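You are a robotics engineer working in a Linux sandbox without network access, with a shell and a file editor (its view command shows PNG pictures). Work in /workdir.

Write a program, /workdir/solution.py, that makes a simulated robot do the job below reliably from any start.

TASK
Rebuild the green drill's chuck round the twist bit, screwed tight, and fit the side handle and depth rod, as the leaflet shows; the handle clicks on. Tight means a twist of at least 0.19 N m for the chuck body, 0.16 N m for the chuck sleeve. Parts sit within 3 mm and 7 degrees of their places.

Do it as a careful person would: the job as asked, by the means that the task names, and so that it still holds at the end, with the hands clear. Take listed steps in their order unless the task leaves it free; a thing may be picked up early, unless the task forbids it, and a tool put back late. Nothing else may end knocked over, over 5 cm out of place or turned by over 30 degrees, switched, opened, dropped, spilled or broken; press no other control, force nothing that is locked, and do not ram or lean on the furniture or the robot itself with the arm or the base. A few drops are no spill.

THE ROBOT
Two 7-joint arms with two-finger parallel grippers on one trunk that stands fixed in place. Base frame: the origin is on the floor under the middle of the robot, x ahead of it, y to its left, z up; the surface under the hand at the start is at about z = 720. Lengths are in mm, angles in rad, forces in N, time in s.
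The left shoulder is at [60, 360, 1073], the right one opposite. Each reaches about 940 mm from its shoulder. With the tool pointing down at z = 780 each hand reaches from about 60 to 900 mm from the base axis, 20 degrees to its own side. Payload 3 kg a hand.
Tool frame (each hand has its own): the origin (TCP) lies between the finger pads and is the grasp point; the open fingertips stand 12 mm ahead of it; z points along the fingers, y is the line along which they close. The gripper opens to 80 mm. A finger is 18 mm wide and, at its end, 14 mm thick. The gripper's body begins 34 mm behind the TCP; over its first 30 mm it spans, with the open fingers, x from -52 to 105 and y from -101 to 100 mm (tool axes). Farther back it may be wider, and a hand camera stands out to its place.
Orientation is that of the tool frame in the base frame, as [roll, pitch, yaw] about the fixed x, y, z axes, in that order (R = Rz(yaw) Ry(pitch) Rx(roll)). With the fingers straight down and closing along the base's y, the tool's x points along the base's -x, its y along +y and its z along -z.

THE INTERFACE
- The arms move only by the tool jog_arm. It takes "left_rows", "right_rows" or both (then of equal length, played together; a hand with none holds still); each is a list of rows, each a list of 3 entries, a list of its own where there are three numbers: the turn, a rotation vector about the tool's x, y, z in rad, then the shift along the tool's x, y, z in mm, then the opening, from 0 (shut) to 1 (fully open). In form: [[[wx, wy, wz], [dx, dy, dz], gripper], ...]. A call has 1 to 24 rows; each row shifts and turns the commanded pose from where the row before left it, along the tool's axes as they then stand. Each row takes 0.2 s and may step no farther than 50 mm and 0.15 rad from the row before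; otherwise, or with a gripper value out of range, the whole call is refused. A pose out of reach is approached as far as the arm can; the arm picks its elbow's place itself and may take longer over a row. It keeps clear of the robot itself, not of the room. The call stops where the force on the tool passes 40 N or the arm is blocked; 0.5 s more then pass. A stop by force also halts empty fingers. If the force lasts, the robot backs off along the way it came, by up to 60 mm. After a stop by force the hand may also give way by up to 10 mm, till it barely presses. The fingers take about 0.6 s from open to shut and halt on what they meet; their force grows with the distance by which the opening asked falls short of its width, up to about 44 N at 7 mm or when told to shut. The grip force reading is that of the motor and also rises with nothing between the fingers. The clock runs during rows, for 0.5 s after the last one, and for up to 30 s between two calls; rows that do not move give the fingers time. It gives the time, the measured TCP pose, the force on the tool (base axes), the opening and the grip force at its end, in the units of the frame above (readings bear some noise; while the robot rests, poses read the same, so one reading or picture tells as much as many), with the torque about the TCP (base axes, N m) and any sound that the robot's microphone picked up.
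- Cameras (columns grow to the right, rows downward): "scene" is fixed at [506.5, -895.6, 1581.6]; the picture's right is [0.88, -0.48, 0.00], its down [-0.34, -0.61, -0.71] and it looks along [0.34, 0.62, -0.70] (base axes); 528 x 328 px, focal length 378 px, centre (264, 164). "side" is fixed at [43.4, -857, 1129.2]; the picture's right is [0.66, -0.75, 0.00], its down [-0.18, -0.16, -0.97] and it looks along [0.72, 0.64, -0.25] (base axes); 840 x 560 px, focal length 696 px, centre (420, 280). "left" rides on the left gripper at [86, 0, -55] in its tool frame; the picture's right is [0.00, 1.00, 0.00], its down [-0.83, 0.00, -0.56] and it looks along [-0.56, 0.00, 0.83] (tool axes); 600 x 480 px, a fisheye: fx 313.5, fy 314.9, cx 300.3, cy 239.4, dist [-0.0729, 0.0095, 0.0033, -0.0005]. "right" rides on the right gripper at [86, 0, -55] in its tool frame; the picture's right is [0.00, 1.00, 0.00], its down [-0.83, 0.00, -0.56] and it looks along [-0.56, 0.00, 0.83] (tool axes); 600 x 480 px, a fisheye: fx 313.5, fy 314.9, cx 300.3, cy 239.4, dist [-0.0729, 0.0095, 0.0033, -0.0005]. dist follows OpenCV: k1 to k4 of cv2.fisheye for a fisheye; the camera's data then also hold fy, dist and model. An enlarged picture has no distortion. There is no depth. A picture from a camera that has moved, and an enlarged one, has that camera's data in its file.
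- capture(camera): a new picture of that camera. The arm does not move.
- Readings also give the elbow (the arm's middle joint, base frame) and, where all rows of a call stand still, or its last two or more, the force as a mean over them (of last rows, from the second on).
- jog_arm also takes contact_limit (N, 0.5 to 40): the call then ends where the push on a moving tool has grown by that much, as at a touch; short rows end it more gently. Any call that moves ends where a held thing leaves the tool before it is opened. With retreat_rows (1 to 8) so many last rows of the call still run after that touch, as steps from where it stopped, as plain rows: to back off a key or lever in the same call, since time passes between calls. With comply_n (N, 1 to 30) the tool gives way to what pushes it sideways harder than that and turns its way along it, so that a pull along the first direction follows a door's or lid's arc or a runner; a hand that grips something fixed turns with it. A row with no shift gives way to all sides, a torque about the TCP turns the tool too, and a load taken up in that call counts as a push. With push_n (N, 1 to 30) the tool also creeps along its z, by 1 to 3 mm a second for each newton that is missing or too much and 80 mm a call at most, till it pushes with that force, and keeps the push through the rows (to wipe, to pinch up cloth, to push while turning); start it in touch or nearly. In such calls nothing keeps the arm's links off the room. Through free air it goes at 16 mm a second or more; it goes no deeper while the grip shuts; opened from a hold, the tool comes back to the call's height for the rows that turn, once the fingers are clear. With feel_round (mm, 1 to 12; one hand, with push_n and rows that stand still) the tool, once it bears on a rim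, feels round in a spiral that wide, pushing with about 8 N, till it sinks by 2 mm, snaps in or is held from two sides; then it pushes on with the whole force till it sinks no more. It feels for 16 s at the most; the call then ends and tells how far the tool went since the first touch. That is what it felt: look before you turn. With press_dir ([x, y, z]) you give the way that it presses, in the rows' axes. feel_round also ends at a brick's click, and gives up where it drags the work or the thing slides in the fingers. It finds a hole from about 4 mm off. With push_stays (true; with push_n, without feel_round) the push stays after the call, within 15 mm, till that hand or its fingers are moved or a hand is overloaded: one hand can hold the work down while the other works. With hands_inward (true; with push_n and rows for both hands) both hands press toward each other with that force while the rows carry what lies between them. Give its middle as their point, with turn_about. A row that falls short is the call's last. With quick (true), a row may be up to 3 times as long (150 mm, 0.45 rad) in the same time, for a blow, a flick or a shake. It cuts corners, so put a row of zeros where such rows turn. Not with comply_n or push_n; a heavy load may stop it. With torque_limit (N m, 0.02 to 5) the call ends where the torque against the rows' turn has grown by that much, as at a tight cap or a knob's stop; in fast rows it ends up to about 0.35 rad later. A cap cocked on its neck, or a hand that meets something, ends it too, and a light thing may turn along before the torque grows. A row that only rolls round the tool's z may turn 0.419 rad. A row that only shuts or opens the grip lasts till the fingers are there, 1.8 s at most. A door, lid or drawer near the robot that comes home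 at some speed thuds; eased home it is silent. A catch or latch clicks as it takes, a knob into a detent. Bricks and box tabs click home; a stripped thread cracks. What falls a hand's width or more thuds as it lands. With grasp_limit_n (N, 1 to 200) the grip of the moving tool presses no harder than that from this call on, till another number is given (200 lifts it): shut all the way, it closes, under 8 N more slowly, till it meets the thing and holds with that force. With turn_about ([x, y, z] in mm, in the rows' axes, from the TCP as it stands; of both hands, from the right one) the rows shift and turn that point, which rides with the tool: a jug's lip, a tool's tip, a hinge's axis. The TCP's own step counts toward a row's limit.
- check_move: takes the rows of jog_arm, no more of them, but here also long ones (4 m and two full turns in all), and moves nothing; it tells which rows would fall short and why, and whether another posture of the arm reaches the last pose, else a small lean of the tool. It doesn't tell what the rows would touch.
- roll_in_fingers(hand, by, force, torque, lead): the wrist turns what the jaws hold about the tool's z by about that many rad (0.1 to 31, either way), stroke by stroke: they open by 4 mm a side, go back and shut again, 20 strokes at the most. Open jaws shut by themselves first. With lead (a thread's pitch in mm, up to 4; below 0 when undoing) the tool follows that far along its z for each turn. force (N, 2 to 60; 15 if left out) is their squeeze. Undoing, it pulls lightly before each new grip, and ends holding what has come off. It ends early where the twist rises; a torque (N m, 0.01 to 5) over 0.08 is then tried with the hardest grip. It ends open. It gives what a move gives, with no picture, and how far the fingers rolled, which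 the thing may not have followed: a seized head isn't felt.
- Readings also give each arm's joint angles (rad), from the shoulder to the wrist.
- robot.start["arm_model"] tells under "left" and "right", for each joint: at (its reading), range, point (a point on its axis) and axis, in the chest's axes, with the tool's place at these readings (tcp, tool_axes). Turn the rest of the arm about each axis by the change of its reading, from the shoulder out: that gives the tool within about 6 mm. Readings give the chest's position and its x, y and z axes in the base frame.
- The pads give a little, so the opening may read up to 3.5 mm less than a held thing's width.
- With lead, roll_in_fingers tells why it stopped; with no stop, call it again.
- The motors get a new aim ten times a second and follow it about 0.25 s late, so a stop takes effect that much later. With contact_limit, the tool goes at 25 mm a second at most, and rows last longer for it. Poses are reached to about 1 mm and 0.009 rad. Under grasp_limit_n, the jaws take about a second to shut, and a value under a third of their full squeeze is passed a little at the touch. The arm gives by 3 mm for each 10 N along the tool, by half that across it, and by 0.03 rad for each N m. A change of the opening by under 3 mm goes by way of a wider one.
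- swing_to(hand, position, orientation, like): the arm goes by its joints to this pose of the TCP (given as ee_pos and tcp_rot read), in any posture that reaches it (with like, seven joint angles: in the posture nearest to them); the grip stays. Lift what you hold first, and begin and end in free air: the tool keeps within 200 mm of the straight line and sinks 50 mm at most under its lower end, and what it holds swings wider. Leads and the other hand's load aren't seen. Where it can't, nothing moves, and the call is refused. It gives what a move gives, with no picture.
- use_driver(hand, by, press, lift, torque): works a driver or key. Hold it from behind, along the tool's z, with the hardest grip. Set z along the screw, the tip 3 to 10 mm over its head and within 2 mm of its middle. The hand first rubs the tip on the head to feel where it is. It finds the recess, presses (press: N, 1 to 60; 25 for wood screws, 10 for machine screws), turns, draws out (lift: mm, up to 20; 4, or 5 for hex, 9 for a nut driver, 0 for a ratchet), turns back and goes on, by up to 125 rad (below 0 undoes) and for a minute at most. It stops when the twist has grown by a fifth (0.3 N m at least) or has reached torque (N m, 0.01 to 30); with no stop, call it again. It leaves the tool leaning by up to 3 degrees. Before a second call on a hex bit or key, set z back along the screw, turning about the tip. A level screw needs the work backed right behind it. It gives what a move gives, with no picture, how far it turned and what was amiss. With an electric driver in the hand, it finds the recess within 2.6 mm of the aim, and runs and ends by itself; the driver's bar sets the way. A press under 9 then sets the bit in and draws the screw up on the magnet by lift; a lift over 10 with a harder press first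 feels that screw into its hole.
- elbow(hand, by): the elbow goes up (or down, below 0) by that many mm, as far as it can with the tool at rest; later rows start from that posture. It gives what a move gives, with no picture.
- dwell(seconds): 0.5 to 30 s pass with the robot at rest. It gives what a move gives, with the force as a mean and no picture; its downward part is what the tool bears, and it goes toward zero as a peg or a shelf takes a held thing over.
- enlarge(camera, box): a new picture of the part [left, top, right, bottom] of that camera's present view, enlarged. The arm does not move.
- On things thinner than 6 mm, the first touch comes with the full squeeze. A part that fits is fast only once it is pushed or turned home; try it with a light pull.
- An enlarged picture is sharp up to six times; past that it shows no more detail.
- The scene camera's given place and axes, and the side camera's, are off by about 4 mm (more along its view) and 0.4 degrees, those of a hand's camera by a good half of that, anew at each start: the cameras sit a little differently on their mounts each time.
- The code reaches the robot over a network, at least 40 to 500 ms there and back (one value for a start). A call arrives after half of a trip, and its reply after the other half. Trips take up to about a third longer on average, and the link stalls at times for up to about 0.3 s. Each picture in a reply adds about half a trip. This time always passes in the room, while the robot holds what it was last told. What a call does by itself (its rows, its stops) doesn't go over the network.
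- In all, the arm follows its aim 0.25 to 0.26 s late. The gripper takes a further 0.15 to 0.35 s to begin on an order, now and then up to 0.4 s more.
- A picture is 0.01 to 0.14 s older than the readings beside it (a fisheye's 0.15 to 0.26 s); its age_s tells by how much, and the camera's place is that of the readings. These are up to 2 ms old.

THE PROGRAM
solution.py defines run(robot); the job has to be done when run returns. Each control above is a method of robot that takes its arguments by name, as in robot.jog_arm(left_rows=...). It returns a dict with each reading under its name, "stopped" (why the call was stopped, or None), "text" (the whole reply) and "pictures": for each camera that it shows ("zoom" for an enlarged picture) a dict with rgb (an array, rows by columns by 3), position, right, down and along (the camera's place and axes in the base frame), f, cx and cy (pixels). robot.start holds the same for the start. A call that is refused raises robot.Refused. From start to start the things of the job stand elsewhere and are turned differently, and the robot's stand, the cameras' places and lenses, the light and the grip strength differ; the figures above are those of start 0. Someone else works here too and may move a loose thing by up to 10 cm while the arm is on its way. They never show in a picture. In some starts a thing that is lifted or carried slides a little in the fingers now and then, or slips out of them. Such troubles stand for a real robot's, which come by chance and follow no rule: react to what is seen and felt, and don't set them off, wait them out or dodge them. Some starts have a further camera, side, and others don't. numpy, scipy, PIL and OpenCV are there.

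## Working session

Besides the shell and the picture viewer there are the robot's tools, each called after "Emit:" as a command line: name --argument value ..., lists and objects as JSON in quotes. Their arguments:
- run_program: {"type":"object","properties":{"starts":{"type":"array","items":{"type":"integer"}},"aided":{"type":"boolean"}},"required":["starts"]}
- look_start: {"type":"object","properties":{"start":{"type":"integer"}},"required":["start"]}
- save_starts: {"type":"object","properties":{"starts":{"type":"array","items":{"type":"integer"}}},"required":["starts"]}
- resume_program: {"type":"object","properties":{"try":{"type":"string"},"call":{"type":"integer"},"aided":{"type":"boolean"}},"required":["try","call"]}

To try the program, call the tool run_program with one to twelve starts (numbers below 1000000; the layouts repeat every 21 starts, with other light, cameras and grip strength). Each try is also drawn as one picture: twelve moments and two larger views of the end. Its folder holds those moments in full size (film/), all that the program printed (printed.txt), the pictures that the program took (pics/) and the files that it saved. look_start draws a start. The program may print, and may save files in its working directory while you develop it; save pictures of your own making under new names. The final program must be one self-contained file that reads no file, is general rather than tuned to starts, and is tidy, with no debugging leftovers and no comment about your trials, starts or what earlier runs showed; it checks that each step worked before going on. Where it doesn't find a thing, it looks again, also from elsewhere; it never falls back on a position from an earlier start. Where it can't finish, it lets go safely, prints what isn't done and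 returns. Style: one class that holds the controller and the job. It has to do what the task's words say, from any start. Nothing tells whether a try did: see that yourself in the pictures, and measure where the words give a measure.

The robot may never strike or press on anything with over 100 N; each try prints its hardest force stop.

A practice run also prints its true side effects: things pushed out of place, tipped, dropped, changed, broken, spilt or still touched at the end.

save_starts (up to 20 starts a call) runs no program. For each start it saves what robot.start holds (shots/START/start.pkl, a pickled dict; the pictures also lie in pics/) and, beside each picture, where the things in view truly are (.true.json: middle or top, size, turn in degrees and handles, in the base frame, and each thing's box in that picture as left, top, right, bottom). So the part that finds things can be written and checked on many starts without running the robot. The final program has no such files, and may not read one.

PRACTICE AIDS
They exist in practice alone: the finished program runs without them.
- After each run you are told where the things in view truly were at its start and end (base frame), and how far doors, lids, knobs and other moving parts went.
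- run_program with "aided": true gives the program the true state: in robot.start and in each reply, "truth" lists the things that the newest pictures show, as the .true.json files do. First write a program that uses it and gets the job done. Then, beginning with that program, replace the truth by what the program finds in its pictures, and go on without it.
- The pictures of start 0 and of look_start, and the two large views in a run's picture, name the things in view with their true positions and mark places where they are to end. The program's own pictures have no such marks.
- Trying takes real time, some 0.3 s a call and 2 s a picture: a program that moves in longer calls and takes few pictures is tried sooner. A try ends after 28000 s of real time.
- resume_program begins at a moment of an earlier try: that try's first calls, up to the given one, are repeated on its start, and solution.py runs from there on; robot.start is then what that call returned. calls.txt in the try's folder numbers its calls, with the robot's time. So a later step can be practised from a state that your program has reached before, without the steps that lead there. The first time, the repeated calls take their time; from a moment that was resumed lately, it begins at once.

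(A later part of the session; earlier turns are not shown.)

View /workdir/tmp/s.png

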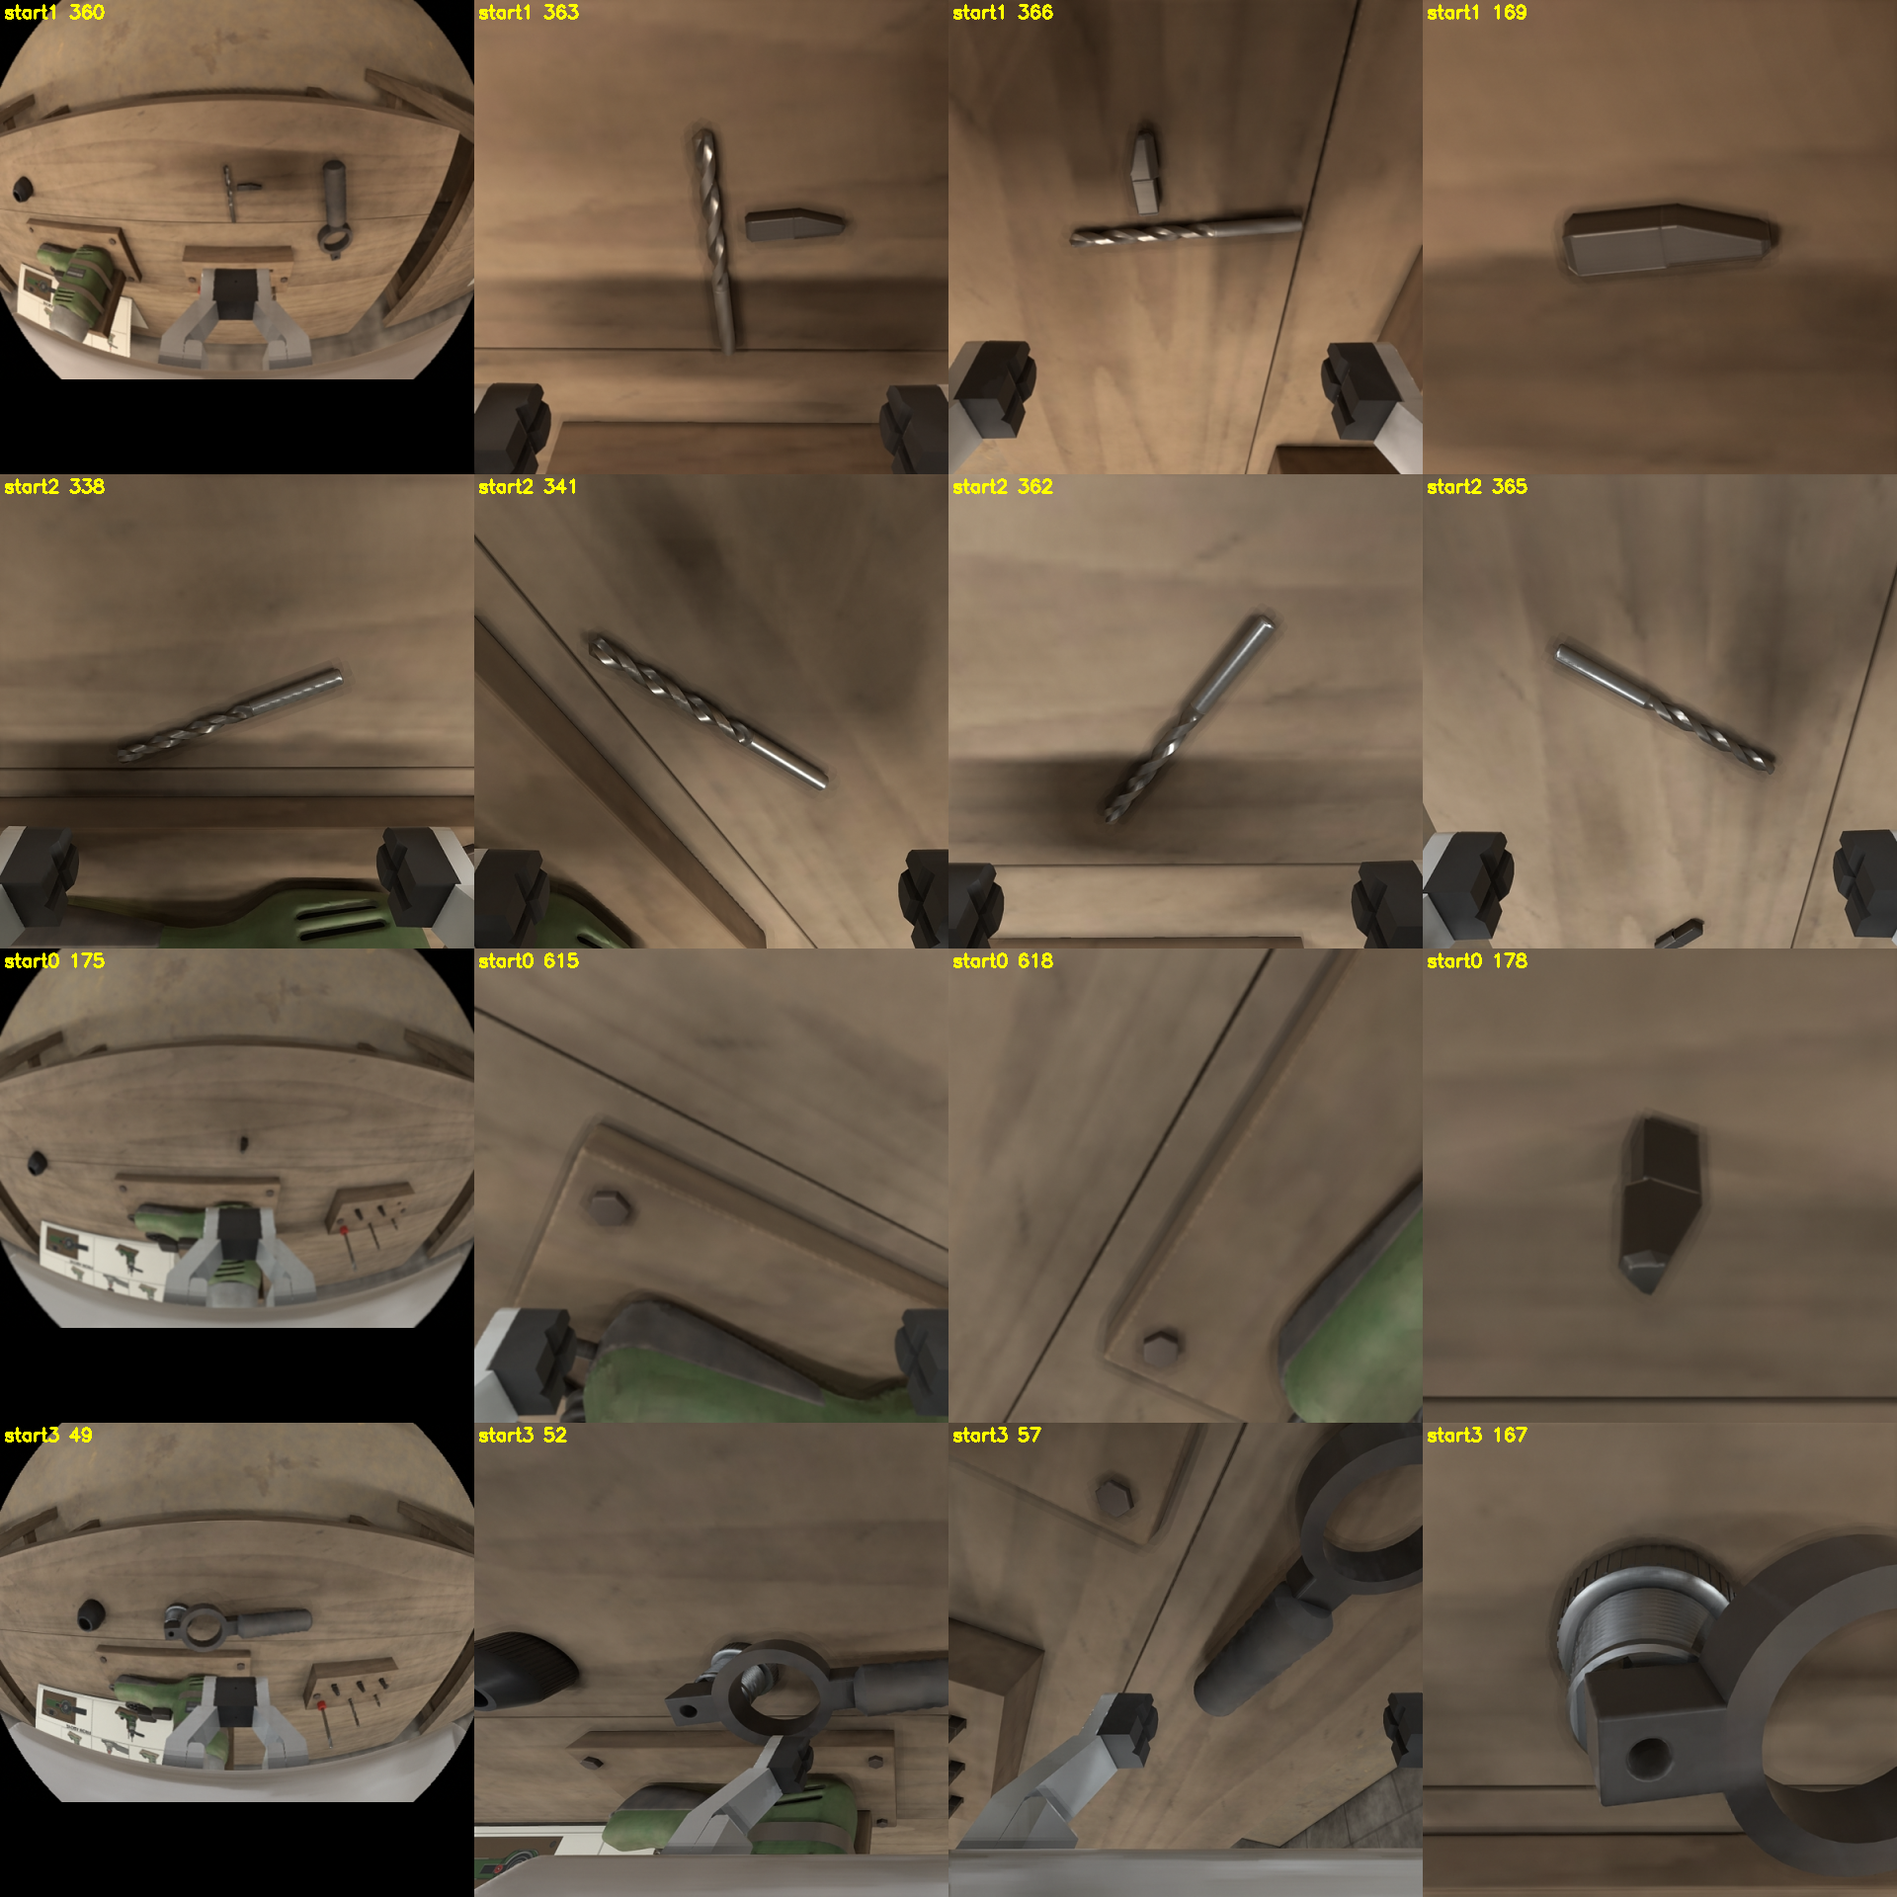

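```bash
cd /workdir && wc a.py b.py main.py && head -c 29000 a.py
```

```text
   601   4112  29414 a.py
   742   4822  40297 b.py
  1343   8934  69711 main.py
  2686  17868 139422 total
"""Rebuilds the drill's chuck round the twist bit and fits the side handle and the depth rod.

Lengths are in mm and angles in rad. A pose is a 4 x 4 matrix; a hold is the pose of a part in the
tool's frame. Things are found as patches in the hand cameras' pictures and measured by fitting
their edges. A part that no hand can take straight to its place is set down and gripped anew.
"""
from itertools import islice, product
from types import SimpleNamespace as Record

import cv2
import numpy as np
from scipy.sparse.csgraph import shortest_path
from scipy.spatial import ConvexHull, cKDTree
from scipy.spatial.transform import Rotation as Rot

DEG = np.pi / 180
UP = np.array([0.0, 0.0, 1.0])
DOWN = np.diag([-1.0, 1.0, -1.0])
SIDE = {'right': 1, 'left': -1}
TABLE = 720.0
PAD = 3.8                   # the pads' middle along the tool's z
LEAST_ROOM = 3.0            # what the hand keeps from things that it is not to touch


# ---------------------------------------------------------------- poses

def pose(p=(0, 0, 0), turn=(0, 0, 0)):
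    T = np.eye(4)
    T[:3, :3] = turn if np.ndim(turn) == 2 else Rot.from_rotvec(turn).as_matrix()
    T[:3, 3] = p
    return T


def upright(p=(0, 0, 0), yaw=0.0):
    return pose(p, yaw * UP)


def inv(T):
    return np.linalg.inv(T)


def apply(T, X):
    return np.asarray(X, float) @ T[:3, :3].T + T[:3, 3]


def shifted(T, by):
    return pose(by) @ T


def raised(T, by):
    return shifted(T, by * UP)


def turned(T, centre, turn):
    return pose(centre, turn) @ shifted(T, -np.asarray(centre))


def yaw_of(T):
    return np.arctan2(T[1, 0], T[0, 0])


def wrap(a, period=2 * np.pi):
    return (a + period / 2) % period - period / 2


def gap(A, B):
    """The distance and the angle between two poses."""
    return np.linalg.norm(A[:3, 3] - B[:3, 3]), Rot.from_matrix(A[:3, :3].T @ B[:3, :3]).magnitude()


def swing(a, b):
    """The shortest turn from the direction a to the direction b, as a rotation vector."""
    axis = np.cross(a, b)
    size = np.linalg.norm(axis)
    return (axis / size if size > 1e-9 else np.array([0.0, 1.0, 0.0])) * np.arctan2(size, np.dot(a, b))


def tool_at(p, yaw=0.0, lean=0.0, back=PAD):
    """A tool pose with p between the pads. The camera sits opposite to yaw; the fingers lean toward yaw."""
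    R = Rot.from_euler('ZY', [yaw, -lean]).as_matrix() @ DOWN
    return pose(np.asarray(p, float) - back * R[:, 2], R)


def wrist_yaw(hand, T):
    """The yaw of one or more tool poses, within that wrist's range."""
    middle = SIDE[hand] * 62 * DEG
    return middle + wrap(np.arctan2(-T[..., 1, 0] - T[..., 0, 1], T[..., 1, 1] - T[..., 0, 0]) - middle)


def split(hand, T):
    """A tool pose as position, lean (a rotation vector) and yaw."""
    return np.r_[T[:3, 3], swing(-UP, T[:3, 2]), wrist_yaw(hand, T)]


def line(hand, A, B, step, turn, eased=False):
    """The poses after A on the straight way to B; if eased, they close up toward both ends."""
    a = split(hand, A)
    d = split(hand, B) - a
    n = max(np.linalg.norm(d[:3]) / step, (np.linalg.norm(d[3:6]) + abs(d[6])) / turn, 0.1)
    n = int(np.ceil(1.5 * n + 1 if eased else n))
    s = np.arange(1, n + 1) / n
    s = s * s * (3 - 2 * s) if eased else s
    return [pose(v[:3], v[3:6]) @ upright(yaw=v[6]) @ pose(turn=DOWN) for v in a + np.outer(s, d)]


# ---------------------------------------------------------------- shapes
# A shape has convex solids, whose outline is seen, and marks: edges on its faces. An edge is
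# sampled as rows of point, direction and the normal of its face.

def lathe(*profile, at=(0, 0)):
    a = np.arange(48) * np.pi / 24
    return np.vstack([np.c_[at[0] + r * np.cos(a), at[1] + r * np.sin(a), np.full(48, z)] for r, z in profile])


def mirrored(*corners):
    return np.array([(x, s * y, z) for x, y, z in corners for s in (-1, 1)], float)


def block(lo, hi):
    return np.array(list(product(*zip(lo, hi))), float)


def circle(r, z, n, at=(0, 0), flank=False):
    a = (np.arange(n) + 0.5) * 2 * np.pi / n
    out = np.c_[np.cos(a), np.sin(a), np.zeros(n)]
    return np.c_[r * out + (*at, z), np.cross(UP, out), out if flank else np.tile(UP, (n, 1))]


def segment(a, b, n, normal=UP):
    a, b = np.array(a, float), np.array(b, float)
    along = np.linspace(0.15, 0.85, n)[:, None]
    return np.c_[a + along * (b - a), np.tile(np.r_[(b - a) / np.linalg.norm(b - a), normal], (n, 1))]


def polygon(corners, n, normal=UP):
    return np.vstack([segment(a, b, n, normal) for a, b in zip(corners, np.roll(corners, -1, 0))])


def rectangle(lo, hi, z, n, flank=False):
    E = polygon([(lo[0], lo[1], z), (hi[0], lo[1], z), (hi[0], hi[1], z), (lo[0], hi[1], z)], n)
    return np.c_[E[:, :6], np.cross(E[:, 3:6], UP)] if flank else E


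def shape(solids=(), marks=(), step=1.5, floor=-np.inf):
    """step: the spacing of the outline's samples; floor: the height under which it is hidden."""
    marks = np.vstack(marks) if len(marks) else np.zeros((0, 9))
    points = np.vstack([*solids, marks[:, :3]])
    return Record(solids=list(solids), marks=marks, step=step, floor=floor, points=points,
                  middle=(points.min(0) + points.max(0)) / 2, size=np.ptp(points, axis=0).max())


def sunk(form, depth):
    """A shape that stands that deep in a hole."""
    return shape(form.solids, step=form.step, floor=depth + 1) if depth else form


def finger_edges(width, side):
    ends = np.array([[(7.91, 9.6, 10.22), (8.49, 9.41, -4.6)], [(9.04, 8.1, -4.82), (-8.88, 8.1, -4.87)],
                     [(8.51, 0, -4.6), (8.49, 9.41, -4.6)], [(-8.46, -0.11, -4.88), (-8.88, 8.1, -4.87)],
                     [(5.85, -0.21, 12.33), (8.34, 14.18, 10.8)], [(8.34, 14.18, 10.8), (8.21, 14.45, -5.25)]])
    return np.vstack([segment(a, b, 14, (1, 0, 0)) for a, b in (ends + (0, width / 2, 0)) * (1, side, 1)])


def finger_solids(width):
    """The fingers and the near part of the gripper's body, as the hand's camera sees them."""
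    w = width / 2
    tip = block((-9.3, w - 0.5, -5.5), (9.3, w + 15, 12.8))
    shank = np.vstack([block((-9.5, w + 7.5, -5), (9.5, w + 17, -5)), block((-12, w + 15, -36), (12, w + 32, -22))])
    return [s * (1, side, 1) for s in (tip, shank) for side in (-1, 1)] + [block((-25, -60, -60), (25, 60, -34))]


def hand_boxes(width):
    """Boxes round the fingers, the gripper's body, its camera and the wrist, in the tool's frame."""
    w = width / 2
    finger = np.array([[(-8.5, w, -5), (8.5, w + 14.5, 12.3)], [(-9.5, w + 8, -13), (9.5, w + 21, -5)],
                       [(-10, w + 10, -34), (10, w + 27, -13)]])
    rest = [[(-25, -103, -112), (25, 103, -34)], [(-15, 40, -130), (15, 103, -112)], [(-52, -22, -90), (-25, 22, -46)],
            [(72, -16, -90), (96, 16, -49.5)], [(96, -16, -90), (111, 16, -64)], [(25, -10, -108), (74, 10, -70)],
            [(0, -70, -152), (55, -20, -108)], [(25, -92, -152), (80, -45, -108)], [(-47, -24, -280), (47, 24, -108)],
            [(-24, -47, -280), (24, 47, -108)], [(-37, -37, -280), (37, 37, -108)]]
    return np.vstack([finger, np.sort(finger * (1, -1, 1), 1), rest])


# The drill's frame lies on top of its collar, with x along the pistol grip.
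NOSE_HEIGHT = 220.0
LANE, TABLE_EDGE = -125.0, -250.0       # along the drill's y: the open strip in front of it, and where the table ends
NOSE = shape(marks=[circle(4.9, 16.9, 24), circle(8.9, 3.85, 30, flank=True), circle(8.9, 0, 24, flank=True),
                    circle(19.55, 0, 60, flank=True), circle(21.4, -1.8, 60, flank=True),
                    circle(21.4, -21.9, 60, flank=True), circle(26.9, -21.9, 50, flank=True)])
PLATE = block((-71, -58, -220), (188, 73, -204))
DRILL = shape(marks=[np.delete(rectangle(PLATE[0], PLATE[-1], -204, 24), np.s_[48:72], 0), NOSE.marks[::3],
                     *[circle(5, -203, 10, at) for at in ((175, -45), (-56, -45), (175, 59))]])
DRILL_BULK = [lathe((9, 0), (5, 17)), lathe((27, -22), (21.4, 0)),
              lathe((28, -22), (38, -60), (42, -85), (42, -204)), block((30, -24, -204), (160, 24, -135)),
              block((-44, 33, -204), (44, 57, -58)), block((65, 20, -204), (180, 72, -160))]

# The leaflet's frame lies in the middle of its lower edge, with y toward its back.
PAGE = np.array([(-210, 0, 0), (210, 0, 0), (210, 134, 265), (-210, 134, 265)], float)
LEAFLET = shape(marks=[polygon(PAGE, 30, (0, -0.89, 0.45))])
LEAFLET_BULK = np.vstack([PAGE, PAGE[:2] + (0, 193, 0)])

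# Each part's frame lies in the middle of its foot (the handle's: under its ring, x toward the lug).
RING_TOP, LUG = 18.3, 39.8
HANDLE = shape(
    [lathe((28.85, 0), (28.85, RING_TOP)), block((27, -7.4, 0), (47.5, 7.4, RING_TOP)),
     block((-46, -9, 0), (-27, 9, RING_TOP)),
     lathe((10, 42), (14.9, 48), (14.9, 134), (12, 138))[:, ::-1] * (-1, 1, 1) + (0, 0, 15)],
    [circle(21.65, RING_TOP, 60), circle(3.3, RING_TOP, 16, (LUG, 0))], step=3)

BODY_TOP, SLOT, SLOT_DEPTH = 33.0, 9.15, 15.0
SLOTS = [rectangle((4.86, -3.3), (13.44, 3.3), BODY_TOP, 7) @ np.kron(np.eye(3), upright(yaw=k * 120 * DEG)[:3, :3])
         for k in range(3)]
FACE = shape(marks=[circle(3.3, BODY_TOP, 20), circle(14.3, BODY_TOP, 36), *SLOTS])
BODY = shape([lathe((18.4, 0), (19.4, 1), (19.4, 8)), lathe((15.2, 8), (15.2, 32), (14.3, BODY_TOP))],
             [FACE.marks[:56]], step=2)

SLEEVE = shape([lathe((20.5, 0), (21.3, 1.5), (21.3, 21), (14.06, 36))],
               [circle(10.67, 36, 40), circle(14.06, 36, 40)], step=2)

JAW = shape([mirrored((3, 2, 0), (-3, 2, 0), (4, 3, 1.2), (-4, 3, 1.2), (4, 3, 16), (-4, 3, 16)),
             mirrored((4, 3, 16), (4, 3, 18.3), (-3.6, 3, 16), (-6, 0.8, 16), (-0.6, 3, 30.7), (-3.6, 3, 30.7),
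                      (-6, 0.8, 30.7), (-1.25, 2.3, 32), (-2.5, 2.3, 32), (-4.9, 0.6, 32))], step=0.6)

BIT = shape([lathe((2.6, 0), (2.87, 0.5), (2.87, 91), (0.3, 93))], step=1.2)
ROD = shape([lathe((2.6, 0), (2.96, 0.5), (2.96, 124.5), (2.6, 125)), lathe((7.5, 30), (7.5, 42))], step=1.2)

# The rack's frame lies in the middle of its top, with x along the rows of holes.
RACK_HEIGHT = 34.0
RACK_BULK = block((-85, -45, -RACK_HEIGHT), (85, 45, 0))
HOLES = [(-50, -25, -9), (0, -25, -9), (50, -25, -9), (0, 25, -28), (60, 25, -29)]
BURR = lathe((3, 0), (3, 32), at=(-60, 25))
RACK = shape([solid + hole for form, hole in zip((JAW, JAW, JAW, BIT, ROD), HOLES) for solid in form.solids],
             [rectangle(RACK_BULK[0], RACK_BULK[-1], 0, 24), rectangle(RACK_BULK[0], RACK_BULK[-1], -RACK_HEIGHT, 20, True),
              circle(4.5, 1, 10, (75, 0)), circle(4.5, 1, 10, (-75, 0))], step=4, floor=1)


def edges(form, eye, hiders=()):
    """The edges of a shape that are seen from eye: rows of point and direction."""
    look = form.middle - eye
    look /= np.linalg.norm(look)
    right = np.cross(look, (0.31, 0.52, 0.79))
    right /= np.linalg.norm(right)
    plane = np.c_[right, np.cross(look, right)]

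    def flat(X):
        return (X - eye) @ plane / np.maximum((X - eye) @ look, 1)[:, None]

    def outside(E, hull):
        return (flat(E[:, :3]) @ hull.equations[:, :2].T + hull.equations[:, 2]).max(1) > 1e-3

    hulls = [ConvexHull(flat(s)) for s in form.solids]
    found = [form.marks[((eye - form.marks[:, :3]) * form.marks[:, 6:]).sum(1) > 0, :6]]
    for solid, hull in zip(form.solids, hulls):
        corner = solid[hull.vertices]
        side = np.roll(corner, -1, 0) - corner
        length = np.linalg.norm(side, axis=1)
        s = np.arange(form.step / 2, length.sum(), form.step)
        i = np.searchsorted(np.cumsum(length), s)
        along = side[i] / length[i, None]
        E = np.c_[corner[i] + along * (s - np.cumsum(length)[i] + length[i])[:, None], along]
        for other in hulls:
            if other is not hull:
                E = E[outside(E, other)]
        found.append(E[E[:, 2] > form.floor])
    E = np.vstack(found)
    for solid in hiders:
        E = E[outside(E, ConvexHull(flat(solid)))]
    return E


# ---------------------------------------------------------------- fitting shapes to pictures

def view_of(picture, camera, hiders=()):
    """A picture with its lens, its camera's pose and the solids that may hide a part of it."""
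    return Record(log=cv2.GaussianBlur(np.log(picture['rgb'].astype(np.float32) + 12), (0, 0), 1), camera=camera,
                  f=np.array([picture['f'], picture.get('fy') or picture['f']]), dist=picture.get('dist'),
                  centre=np.array([picture['cx'], picture['cy']]), hiders=list(hiders))


def project(view, X):
    c = apply(inv(view.camera), X)
    flat = c[..., :2] / np.maximum(c[..., 2:], 1)
    if view.dist is not None:
        r = np.linalg.norm(flat, axis=-1, keepdims=True) + 1e-9
        flat = flat * np.arctan(r) * np.polyval([*view.dist[::-1], 1], np.arctan(r) ** 2) / r
    return view.f * flat + view.centre


def seen_edges(view, form, T):
    hiders = [apply(inv(T), s) for s in view.hiders]
    return edges(form, apply(inv(T), view.camera[:3, 3]), hiders)


def in_picture(view, E, T):
    """Where edges lie in a picture, their normals, and which of them are inside it."""
    uv = project(view, apply(T, E[:, :3]))
    along = project(view, apply(T, E[:, :3] + 0.05 * E[:, 3:])) - uv
    along /= np.linalg.norm(along, axis=1, keepdims=True) + 1e-12
    inside = ((uv > 4) & (uv < np.array(view.log.shape[1::-1]) - 4)).all(1)
    return uv, along[:, ::-1] * (1, -1), inside


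def scale_at(view, form, T):
    return view.f[0] / np.linalg.norm(apply(T, form.middle) - view.camera[:3, 3])


def nearest_edges(view, uv, normal, reach):
    """The offset along each normal to the best edge within reach pixels, and that edge's strength."""
    s = np.arange(-int(reach) - 2, int(reach) + 3.0)
    across = np.linspace(-3, 3, 5)[:, None] * (normal[:, None, None, ::-1] * (1, -1))
    at = (uv[:, None, None] + s[:, None, None] * normal[:, None, None] + across - 0.5).astype(np.float32)
    at = at.reshape(len(uv), -1, 2)
    colour = cv2.remap(view.log, at[..., 0], at[..., 1], cv2.INTER_LINEAR, borderMode=cv2.BORDER_REPLICATE)
    colour = colour.reshape(len(uv), len(s), 5, 3).mean(2)
    slope = np.linalg.norm(colour[:, 2:] - colour[:, :-2], axis=2)
    before, here, after = slope[:, :-2], slope[:, 1:-1], slope[:, 2:]
    merit = ((here >= before) & (here >= after)) * np.minimum(here, 0.25) * np.exp(-1.4 * (s[2:-2] / reach) ** 2)
    best = np.arange(len(uv)), merit.argmax(1)
    a, b, c = before[best], here[best], after[best]
    offset = s[2:-2][best[1]] + np.clip(0.5 * (a - c) / (a - 2 * b + c - 1e-9), -0.5, 0.5)
    return offset, (merit[best] > 0) * np.clip((b - 0.02) / 0.06, 0, 1)


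def fit(views, form, T, spread, about=None, reaches=(1.2, 0.8, 0.5, 0.3, 0.2)):
    """Refines the pose T of a shape. spread: how far it may be off (shift, turn) in the frame about.

    Returns the pose and the share of the shape's edges that the pictures bear out."""
    about = upright(apply(T, form.middle)) if about is None else about
    spread = np.asarray(spread, float)

    def placed(x):
        return about @ pose(*(x * spread).reshape(2, 3)) @ inv(about) @ T

    x, share = np.zeros(6), 0.0
    for reach in reaches:
        found = []
        for view in views:
            E = seen_edges(view, form, placed(x))
            uv, normal, inside = in_picture(view, E, placed(x))
            if inside.sum() >= 8:
                E, uv, normal = E[inside], uv[inside], normal[inside]
                pixels = max(3.0, reach * scale_at(view, form, T))
                slope = [((project(view, apply(placed(x + 1e-3 * e), E[:, :3])) - uv) * normal).sum(1) for e in np.eye(6)]
                found.append((1e3 * np.transpose(slope), *nearest_edges(view, uv, normal, pixels), np.full(len(E), pixels)))
        if not found:
            return T, 0.0
        J, miss, weight, size = map(np.concatenate, zip(*found))
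        step = np.zeros(6)
        for _ in range(12):
            w = 0.3 * weight / (1 + (4 * (miss - J @ step) / size) ** 2) ** 1.5
            step = np.linalg.solve(J.T @ (J * w[:, None]) + np.eye(6), J.T @ (w * miss) - x)
        x = x + step
        share = np.mean(np.minimum(2 * weight, 1) * (abs(miss - J @ step) < 0.6 * size))
    return placed(x), share


def search(views, form, starts, grain, *spans):
    """The pose whose edges match best, of all start poses shifted by up to each span either way."""
    shifts = np.zeros((1, 3))
    for span in np.array(spans, float):
        n = int(np.ceil(np.linalg.norm(span) / grain))
        shifts = (shifts[:, None] + np.linspace(-1, 1, 2 * n + 1)[:, None] * span).reshape(-1, 3)
    merit = np.zeros((len(starts), len(shifts)))
    for view in views:
        blur = max(1.0, 0.6 * grain * scale_at(view, form, starts[0]))
        soft = cv2.GaussianBlur(view.log, (0, 0), blur)
        slope = np.stack([cv2.Sobel(soft, -1, 1, 0), cv2.Sobel(soft, -1, 0, 1)], -1) * blur
        for i, T in enumerate(starts):
            E = seen_edges(view, form, T)
            E = E[in_picture(view, E, T)[2]]
            if len(E) < 8:
                continue
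            E = E[::1 + len(E) // 150]
            normal = in_picture(view, E, T)[1].astype(np.float32)
            uv = project(view, apply(T, E[:, :3]) + shifts[:, None]).astype(int)
            inside = ((uv >= 0) & (uv < soft.shape[1::-1])).all(2)
            uv *= inside[..., None]
            across = np.einsum('snck,nk->snc', slope[uv[..., 1], uv[..., 0]], normal)
            merit[i] += (np.tanh(np.linalg.norm(across, axis=2)) * inside).mean(1)
    i, k = np.unravel_index(merit.argmax(), merit.shape)
    return shifted(starts[i], shifts[k])


def yawed(form, T, degrees):
    """The pose T turned about the upright through the shape's middle by each of the angles."""
    return [turned(T, apply(T, form.middle), a * DEG * UP) for a in degrees]


def search_level(views, form, T, grain, span, yaws=(0,)):
    """Searches round the pose T in its level plane."""
    return search(views, form, yawed(form, T, yaws), grain, (span, 0, 0), (0, span, 0))


# ---------------------------------------------------------------- finding things on the table

CELL = 2.0
CHART = np.stack(np.meshgrid(np.arange(500, 1000, CELL), np.arange(-680, 540, CELL), [0.0], indexing='ij'), -1)[:, :, 0]


def chart(view, z, bulk=()):
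    """A wide view redrawn on the heights z, as the colour's departure from the wood's; nan where hidden."""
    free = np.zeros(view.log.shape[:2], np.uint8)
    cv2.circle(free, tuple(int(c) for c in view.centre), int(0.98 * view.f[0]), 1, -1)
    free[int(0.85 * len(free)):] = 0
    for solid in (*view.hiders, *bulk):
        cv2.fillConvexPoly(free, cv2.convexHull(project(view, solid).astype(np.int32)), 0)
    uv = (project(view, CHART + np.multiply.outer(z, UP)) - 0.5).astype(np.float32)
    colour = cv2.remap(view.log, uv, None, cv2.INTER_LINEAR)
    colour[cv2.remap(free, uv, None, cv2.INTER_NEAREST) == 0] = np.nan
    return colour - np.nanmedian(colour[20:170], (0, 1))


def strongest(views, z, tint, size):
    """The place on the level z that is most strongly tinted over about size mm."""
    level = sum(np.clip(np.nan_to_num(chart(view, z) @ tint), 0, 0.5) for view in views)
    level = cv2.GaussianBlur(level, (0, 0), size / CELL)
    return CHART[np.unravel_index(level.argmax(), level.shape)] + z * UP


def patches(view, form, starts, bulk, ground):
    """Poses in which a part would cover a dark or grey patch of a wide view, with their scores.

    ground: for each cell of the chart, how far over the table a part would lie there; nan where it can't."""
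    found, charts = [], {}
    for T in starts:
        middle = apply(T, form.middle)
        z = round(middle[2])
        if z not in charts:
            colour = chart(view, z + np.nan_to_num(ground), bulk)
            colour[np.isnan(ground)] = np.nan
            dark = np.nan_to_num(-colour.mean(2))
            dark -= (cv2.medianBlur(np.clip(128 + 100 * dark, 0, 255).astype(np.uint8), 61) - 128.0) / 100
            odd = np.maximum((colour[..., 2] - colour[..., 0] - 0.05) / 0.1, (dark - 0.15) / 0.35)
            charts[z] = np.nan_to_num(np.clip(odd, 0, 1), nan=0.2).astype(np.float32)
        half = int(np.linalg.norm(np.ptp(form.points, axis=0)) / 2 / CELL) + 10
        stamp = np.zeros((2 * half + 1,) * 2, np.uint8)
        for solid in form.solids:
            corners = np.round((apply(T, solid) - middle)[:, 1::-1] / CELL + half).astype(np.int32)
            cv2.fillConvexPoly(stamp, cv2.convexHull(corners), 1)
        away = cv2.distanceTransform(1 - stamp, cv2.DIST_L2, 3) * CELL
        border = (away > 3 + 0.15 * (z - TABLE)) & (away < 12 + 0.3 * (z - TABLE))
        score = cv2.filter2D(charts[z], -1, stamp / stamp.sum() - border / border.sum()) + 0 * ground
        score = np.nan_to_num(score)
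        for i, k in np.argwhere((score > 0.25) & (score == cv2.dilate(score, np.ones((15, 15))))):
            found.append((score[i, k], shifted(T, CHART[i, k] - middle * (1, 1, 0) + ground[i, k] * UP)))
    return found


# ---------------------------------------------------------------- reach and room

def postures(model, chest, hand, poses):
    """For each tool pose: how far the joints stay from their ends (-1: out of reach), and their places."""
    poses = np.array(poses)
    lo, hi = np.array(model['range']).T + [[0.06], [-0.06]]
    lo[3], lo[2], hi[2] = 0.47, -0.7, 0.7
    out = poses[:, :2, 3] - model['point'][0][:2]
    q = np.tile([0, 0.7, 0, 1.5, 0, 0.5, 0], (len(poses), 1))
    q[:, 0] = SIDE[hand] * np.arctan2(out[:, 1], out[:, 0])
    q[:, 6] = q[:, 0] - SIDE[hand] * wrist_yaw(hand, poses)
    for _ in range(30):
        q = np.clip(q, lo, hi)
        R, p, axes, points = np.tile(np.eye(3), (len(q), 1, 1)), np.tile(chest, (len(q), 1)), [], []
        for i, (axis, point) in enumerate(zip(np.array(model['axis']), np.array(model['point']))):
            axes.append(R @ axis)
            points.append(R @ point + p)
            R = R @ Rot.from_rotvec(np.outer(q[:, i] - model['at'][i], axis)).as_matrix()
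            p = points[-1] - R @ point
        tcp, axes, points = R @ model['tcp'] + p, np.stack(axes, 1), np.stack(points, 1)
        turn = poses[:, :3, :3] @ np.array(model['tool_axes']) @ R.transpose(0, 2, 1)
        miss = np.c_[(poses[:, :3, 3] - tcp) / 300, Rot.from_matrix(turn).as_rotvec()][..., None]
        reached = np.linalg.norm(miss[..., 0], axis=1) < 0.004
        if reached.all():
            break
        J = np.concatenate([np.cross(axes, tcp[:, None] - points) / 300, axes], 2)
        pull = (J @ miss)[..., 0]
        J = J * ~((q <= lo) & (pull < 0) | (q >= hi) & (pull > 0))[..., None]
        step = (J @ np.linalg.solve(J.transpose(0, 2, 1) @ J + 1e-3 * np.eye(6), miss))[..., 0]
        q = q + step / np.maximum(1, abs(step).max(1, keepdims=True) / 0.3)
    spare = np.maximum(np.minimum(q - lo, hi - q)[:, [3, 5, 6]].min(1), 0)
    return np.where(reached, spare, -1.0), points


def skin(solids, step):
    """Points on the surface of convex solids, about step apart."""
    found = []
    for solid in solids:
        for a, b, c in solid[ConvexHull(solid).simplices]:
            n = int(np.linalg.norm([b - a, c - a], axis=1).max() / step) + 2
            s, t = np.array(np.triu_indices(n + 1)) / n
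            found.append(a + np.outer(s, b - a) + np.outer(1 - t, c - a))
    X = np.vstack(found)
    return X[np.unique(np.round(X / step), axis=0, return_index=True)[1]]


def room(T, boxes, points):
    """The least distance, up to 25 mm, from boxes that ride at T to the points. The table counts for less."""
    middle, half = boxes.mean(1), (boxes[:, 1] - boxes[:, 0]) / 2
    least = min(25.0, LEAST_ROOM + ((apply(T, middle)[:, 2] - half @ abs(T[2, :3])).min() - TABLE) / 2.5)
    X = apply(inv(T), points)
    X = X[((X > boxes.min((0, 1)) - 25) & (X < boxes.max((0, 1)) + 25)).all(1)]
    if len(X):
        least = min(least, np.sqrt((np.maximum(abs(X[:, None] - middle) - half, 0) ** 2).sum(2).min()))
    return least


def cheapest_route(nodes, length, cost):
    """The cheapest chain from the first node to the second. A leg is costed only once it looks worth it."""
    weight = np.array([[length(a, b) for b in nodes] for a in nodes])
    costed = set()
    while True:
        total, before = shortest_path(weight, indices=1, return_predecessors=True)
        if np.isinf(total[0]):
            return None
        chain = [0]
        while chain[-1] != 1:
            chain.append(before[chain[-1]])
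        legs = set(zip(chain, chain[1:])) - costed
        if not legs:
            return [nodes[i] for i in chain[1:]]
        for i, k in legs:
            weight[i, k] = weight[k, i] = weight[i, k] + cost(nodes[i], nodes[k])
            costed |= {(i, k), (k, i)}


# ---------------------------------------------------------------- the parts

def grips(point, width, leans=(0,), yaws=(0, 180), back=PAD, final=False):
    """Ways to grip a part, in its own frame. With a final one it can be put in its place."""
    return [Record(pose=tool_at(point, yaw * DEG, lean * DEG, back), width=width, final=final, rough=False)
            for yaw in yaws for lean in leans]


def resting(form, up):
    """The pose of a part on the table with its direction up upward and its middle over the origin."""
    T = pose(turn=swing(np.array(up) / np.linalg.norm(up), UP))
    T = upright(yaw=-np.arctan2(T[1, 2], T[0, 2]) if T[2, 2] < 0.9 else 0) @ T
    return shifted(T, (*-apply(T, form.middle)[:2], TABLE - apply(T, form.points)[:, 2].min()))


def headings(part, P, step):
    """The angles by which a part at the pose P can be turned to look different."""
    return [0] if part.round and abs(P[2, 2]) > 0.9 else range(0, 360, step)


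def tips_at(p, yaw, lean):
    """A tool pose with the fingertips' lowest edge just over the point p."""
    T = tool_at((0, 0, 0), yaw * DEG, lean * DEG)
    return shifted(T, p + 0.3 * UP - apply(T, (8.5 * np.sign(lean), 0, 12.3)))


def low_grips(rest, point, width, final=False):
    """Grips on a thin part that lies in the pose rest: the fingertips reach the table beside the point."""
    poses = [inv(rest) @ tips_at((*apply(rest, point)[:2], TABLE), yaw, lean)
             for yaw in (0, 180) for lean in (-52, -30, 0, 30)]
    return [Record(pose=T, width=width, final=final and T[2, 2] < 0.1, rough=False) for T in poses]


def rough_grips(part):
    """Grips from all sides on a part as it lies. It may turn between the fingers as they shut."""
    X, found = apply(part.pose, part.skin), []
    along = np.eye(3)[np.ptp(part.skin, axis=0).argmax()] * part.form.size
    for share, yaw, lean in product((0, -0.3, 0.3) if part.form.size > 60 else [0], range(0, 360, 20), (-50, -25, 0, 30)):
        point = apply(part.pose, part.form.middle + share * along)
        T = max(tips_at((*point[:2], X[:, 2].min()), yaw, lean), tool_at(point, yaw * DEG, lean * DEG), key=lambda T: T[2, 3])
        between = apply(inv(T), X)
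        width = 2 * abs(between[abs(between[:, 0]) < 14, 1]).max()
        if width < 66:
            found.append(Record(pose=inv(part.pose) @ T, width=width, final=False, rough=True))
    return found


def new_part(name, form, ways, rests, round_part=True):
    return Record(name=name, form=form, grips=ways, rests=rests, round=round_part,
                  spins=[upright(yaw=a * DEG) for a in (range(0, 360, 10) if round_part else [0])],
                  skin=skin(form.solids, 4), boxes=np.array([(s.min(0), s.max(0)) for s in form.solids]),
                  pose=None, depth=0.0, hole=None, seat=None, seated=False, last_seen=None)


def new_parts():
    """The handle, the chuck body, the three jaws, the bit, the sleeve and the rod."""
    handle = grips((0, 0, 12.5), 57.5, yaws=(180, 160, 200), final=True)
    handle += grips((0, 0, 13), 57.5, (-25, 25), final=True) + grips((0, 0, 12.5), 57.5, yaws=(130, 230, 50, -50))
    handle += grips((-62, 0, 16), 30, (-45, -20, 0, 20, 35)) + grips((-118, 0, 16), 30, (-45, 0, 30))
    body = grips((0, 0, 23.5), 30.5, (0, 48), [0], final=True)
    body += grips((0, 0, 23.5), 30.5, (-45, -25, 25, -100, 100, -70, 70), [0])
    sleeve = grips((0, 0, 15), 42.5, [-52], [0], 6, True) + grips((0, 0, 14), 42.5, (-30, 0, 30, -90, 90), [0])
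    sleeve += grips((0, 0, 16), 42.5, [38], [0], 6)
    jaw = grips((3, 0, 21.5), 6, final=True) + grips((4.5, 0, 22.5), 6, (-15, -8, 8, 15), final=True)
    jaw += grips((-0.9, 0, 21), 9.8, (-12, 0, 12), (90, 270))
    jaw_rests = [resting(JAW, up) for up in (UP, (0, 1, 0), (0, -1, 0), (-1, 0, 0), (1, 0, 0.135))]
    for rest, width in zip(jaw_rests[1:], (9.8, 9.8, 6, 6)):
        jaw += low_grips(rest, (-0.9, 0, 16.5), width)
    bit_rest, rod_rest = resting(BIT, (1, 0, 0)), resting(ROD, (1, 0, 0.055))
    bit = grips((0, 0, 72), 6, (35, 42, 50), [0], final=True) + low_grips(bit_rest, (0, 0, 66), 6, final=True)
    rod = grips((0, 0, 114), 6, (38, 45, 52), [0], final=True) + low_grips(rod_rest, (0, 0, 106), 6, final=True)
    return [new_part('side handle', HANDLE, handle, [resting(HANDLE, U
```

```bash
cd /workdir && tail -c +29001 a.py; cat build.sh; cat ed.py; cat solution.py; cat e2.py
```

```text
P)], False),
            new_part('chuck body', BODY, body, [resting(BODY, up) for up in (UP, (1, 0, -0.175))]),
            *[new_part('chuck jaw', JAW, jaw, jaw_rests, False) for _ in range(3)],
            new_part('twist bit', BIT, bit, [bit_rest]),
            new_part('chuck sleeve', SLEEVE, sleeve, [resting(SLEEVE, up) for up in (UP, (1, 0, 0))]),
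            new_part('depth rod', ROD, rod, [rod_rest])]
#!/bin/bash
cd /workdir; cat a.py b.py > main.py; python -m pyflakes main.py 2>/dev/null; python -c "import main"
def sub(s,old,new):
    assert s.count(old)==1,(s.count(old),old)
    return s.replace(old,new)
def between(s,start,end,new):
    i=s.index(start); j=s.index(end,i); return s[:i]+new+s[j:]
a=open('/workdir/a.py').read(); b=open('/workdir/b.py').read()
def save(a,b):
    open('/workdir/a.py','w').write(a); open('/workdir/b.py','w').write(b)
import sys; sys.path.insert(0,'/workdir')
import dev, e2
def run(robot):
    dev.go(robot,job=e2.Droppy)
# dev: the real job with induced drops
from dev import *
import dev, os
class Droppy(Job):
    p=.55; skip_screw=True; most=2
    def __init__(s,r):
        super().__init__(r); s.t_drop=None; s.rng=np.random.default_rng(); s.count={}
    def take(s,part,*a):
        super().take(part,*a); n=s.count.get(id(part),0)
        s.t_drop=s.state['time']+s.rng.uniform(1.0,11) if s.rng.random()<s.p and n<s.most else None
    def call(s,control,**kw):
        h=s.held
        if h and s.t_drop and 'push_n' not in kw and 'grasp_limit_n' not in kw:
            key=h.hand+'_rows'; left=s.t_drop-s.state['time']; rows=kw.get(key)
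            if left<0 or rows and left<.2*len(rows):
                w=min(1,(h.grip.width+6)/80); k=max(0,int(left/.2))
                if not rows: kw={key:[[[0]*3,[0]*3,w]]*2}
                else:
                    rows=rows+[[[0]*3,[0]*3,0]]*4; kw={**kw,key:(rows[:k]+[[r[0],r[1],w] for r in rows[k:k+4]])[:24]}
                s.t_drop=None; s.held=None; s.opening[h.hand]=80*w; s.count[id(h.part)]=s.count.get(id(h.part),0)+1
                super().call('jog_arm',**kw); P=s.tool(h.hand)@h.hold
                dev.log('DROP',h.part.name,fmt(P),'last_leg',h.last_leg)
                s.lose(h.part,P,'slipped (induced)')
        return super().call(control,**kw)
    def truth(s,part):
        nm=part.name.split()[1]
        return [(t['centre'],t['yaw'],t['tilt'],t['foot_top_z']) for t in getattr(s.robot,'last_truth',[]) if nm in t['name']]
    def locate(s,part):
        t0=s.state['time']; s.call('capture',camera='scene'); dev.log('TRUTH',part.name,'heard',s.heard,'last',part.last_seen,s.truth(part))
        super().locate(part)
        dev.log('FOUND',part.name,apply(part.pose,part.form.middle),'up',part.pose[2,:3],'axis',part.pose[:3,2],s.truth(part),'t%.0f'%(s.state['time']-t0))
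    def attempt(s,step,*parts):
        s.troubles=[]
        for _ in range(7):
            try:
                if s.troubles: s.back_off()
                for part in parts:
                    if part.pose is None and not s.held: s.locate(part)
                step(*parts); return None
            except (RuntimeError,s.robot.Refused) as e:
                t=str(e); main.print('Trouble:',t); s.troubles.append(t)
                if 'nowhere' in t or 'cannot be' in t or 'slipped' not in t and s.troubles.count(t)==2: break
        dev.log('GIVEUP',step.__name__,t)
        if s.held:
            try: s.back_off(); h=s.held.hand; s.travel(h,tool_at((600,-560*SIDE[h],790))); s.held=None; s.grip(h,80)
            except RuntimeError: s.held=None
        return t
    def run(s):
        if s.attempt(s.survey): return
        if s.attempt(s.fit_handle,s.handle): s.handle.pose=None
        ok=not s.attempt(s.set_body,s.body)
        if not ok: return
        if s.skip_screw: s.body.pose=s.measure('right' if s.tool('right')[0,3]>600 else 'left',FACE,s.body.pose,1.5,range(0,120,4),height=.7)[0]
        elif s.attempt(s.screw_body,s.body): return
        for j in s.jaws: s.attempt(s.fit_jaw,j)
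        s.attempt(s.fit_bit,s.bit)
        if not s.attempt(s.set_sleeve,s.sleeve):
            if not s.skip_screw: s.attempt(s.screw_sleeve,s.sleeve)
        else: s.sleeve.pose=None
        if s.handle.pose is not None and s.sleeve.pose is not None: s.attempt(s.fit_rod,s.rod)
        s.attempt(s.finish)
```

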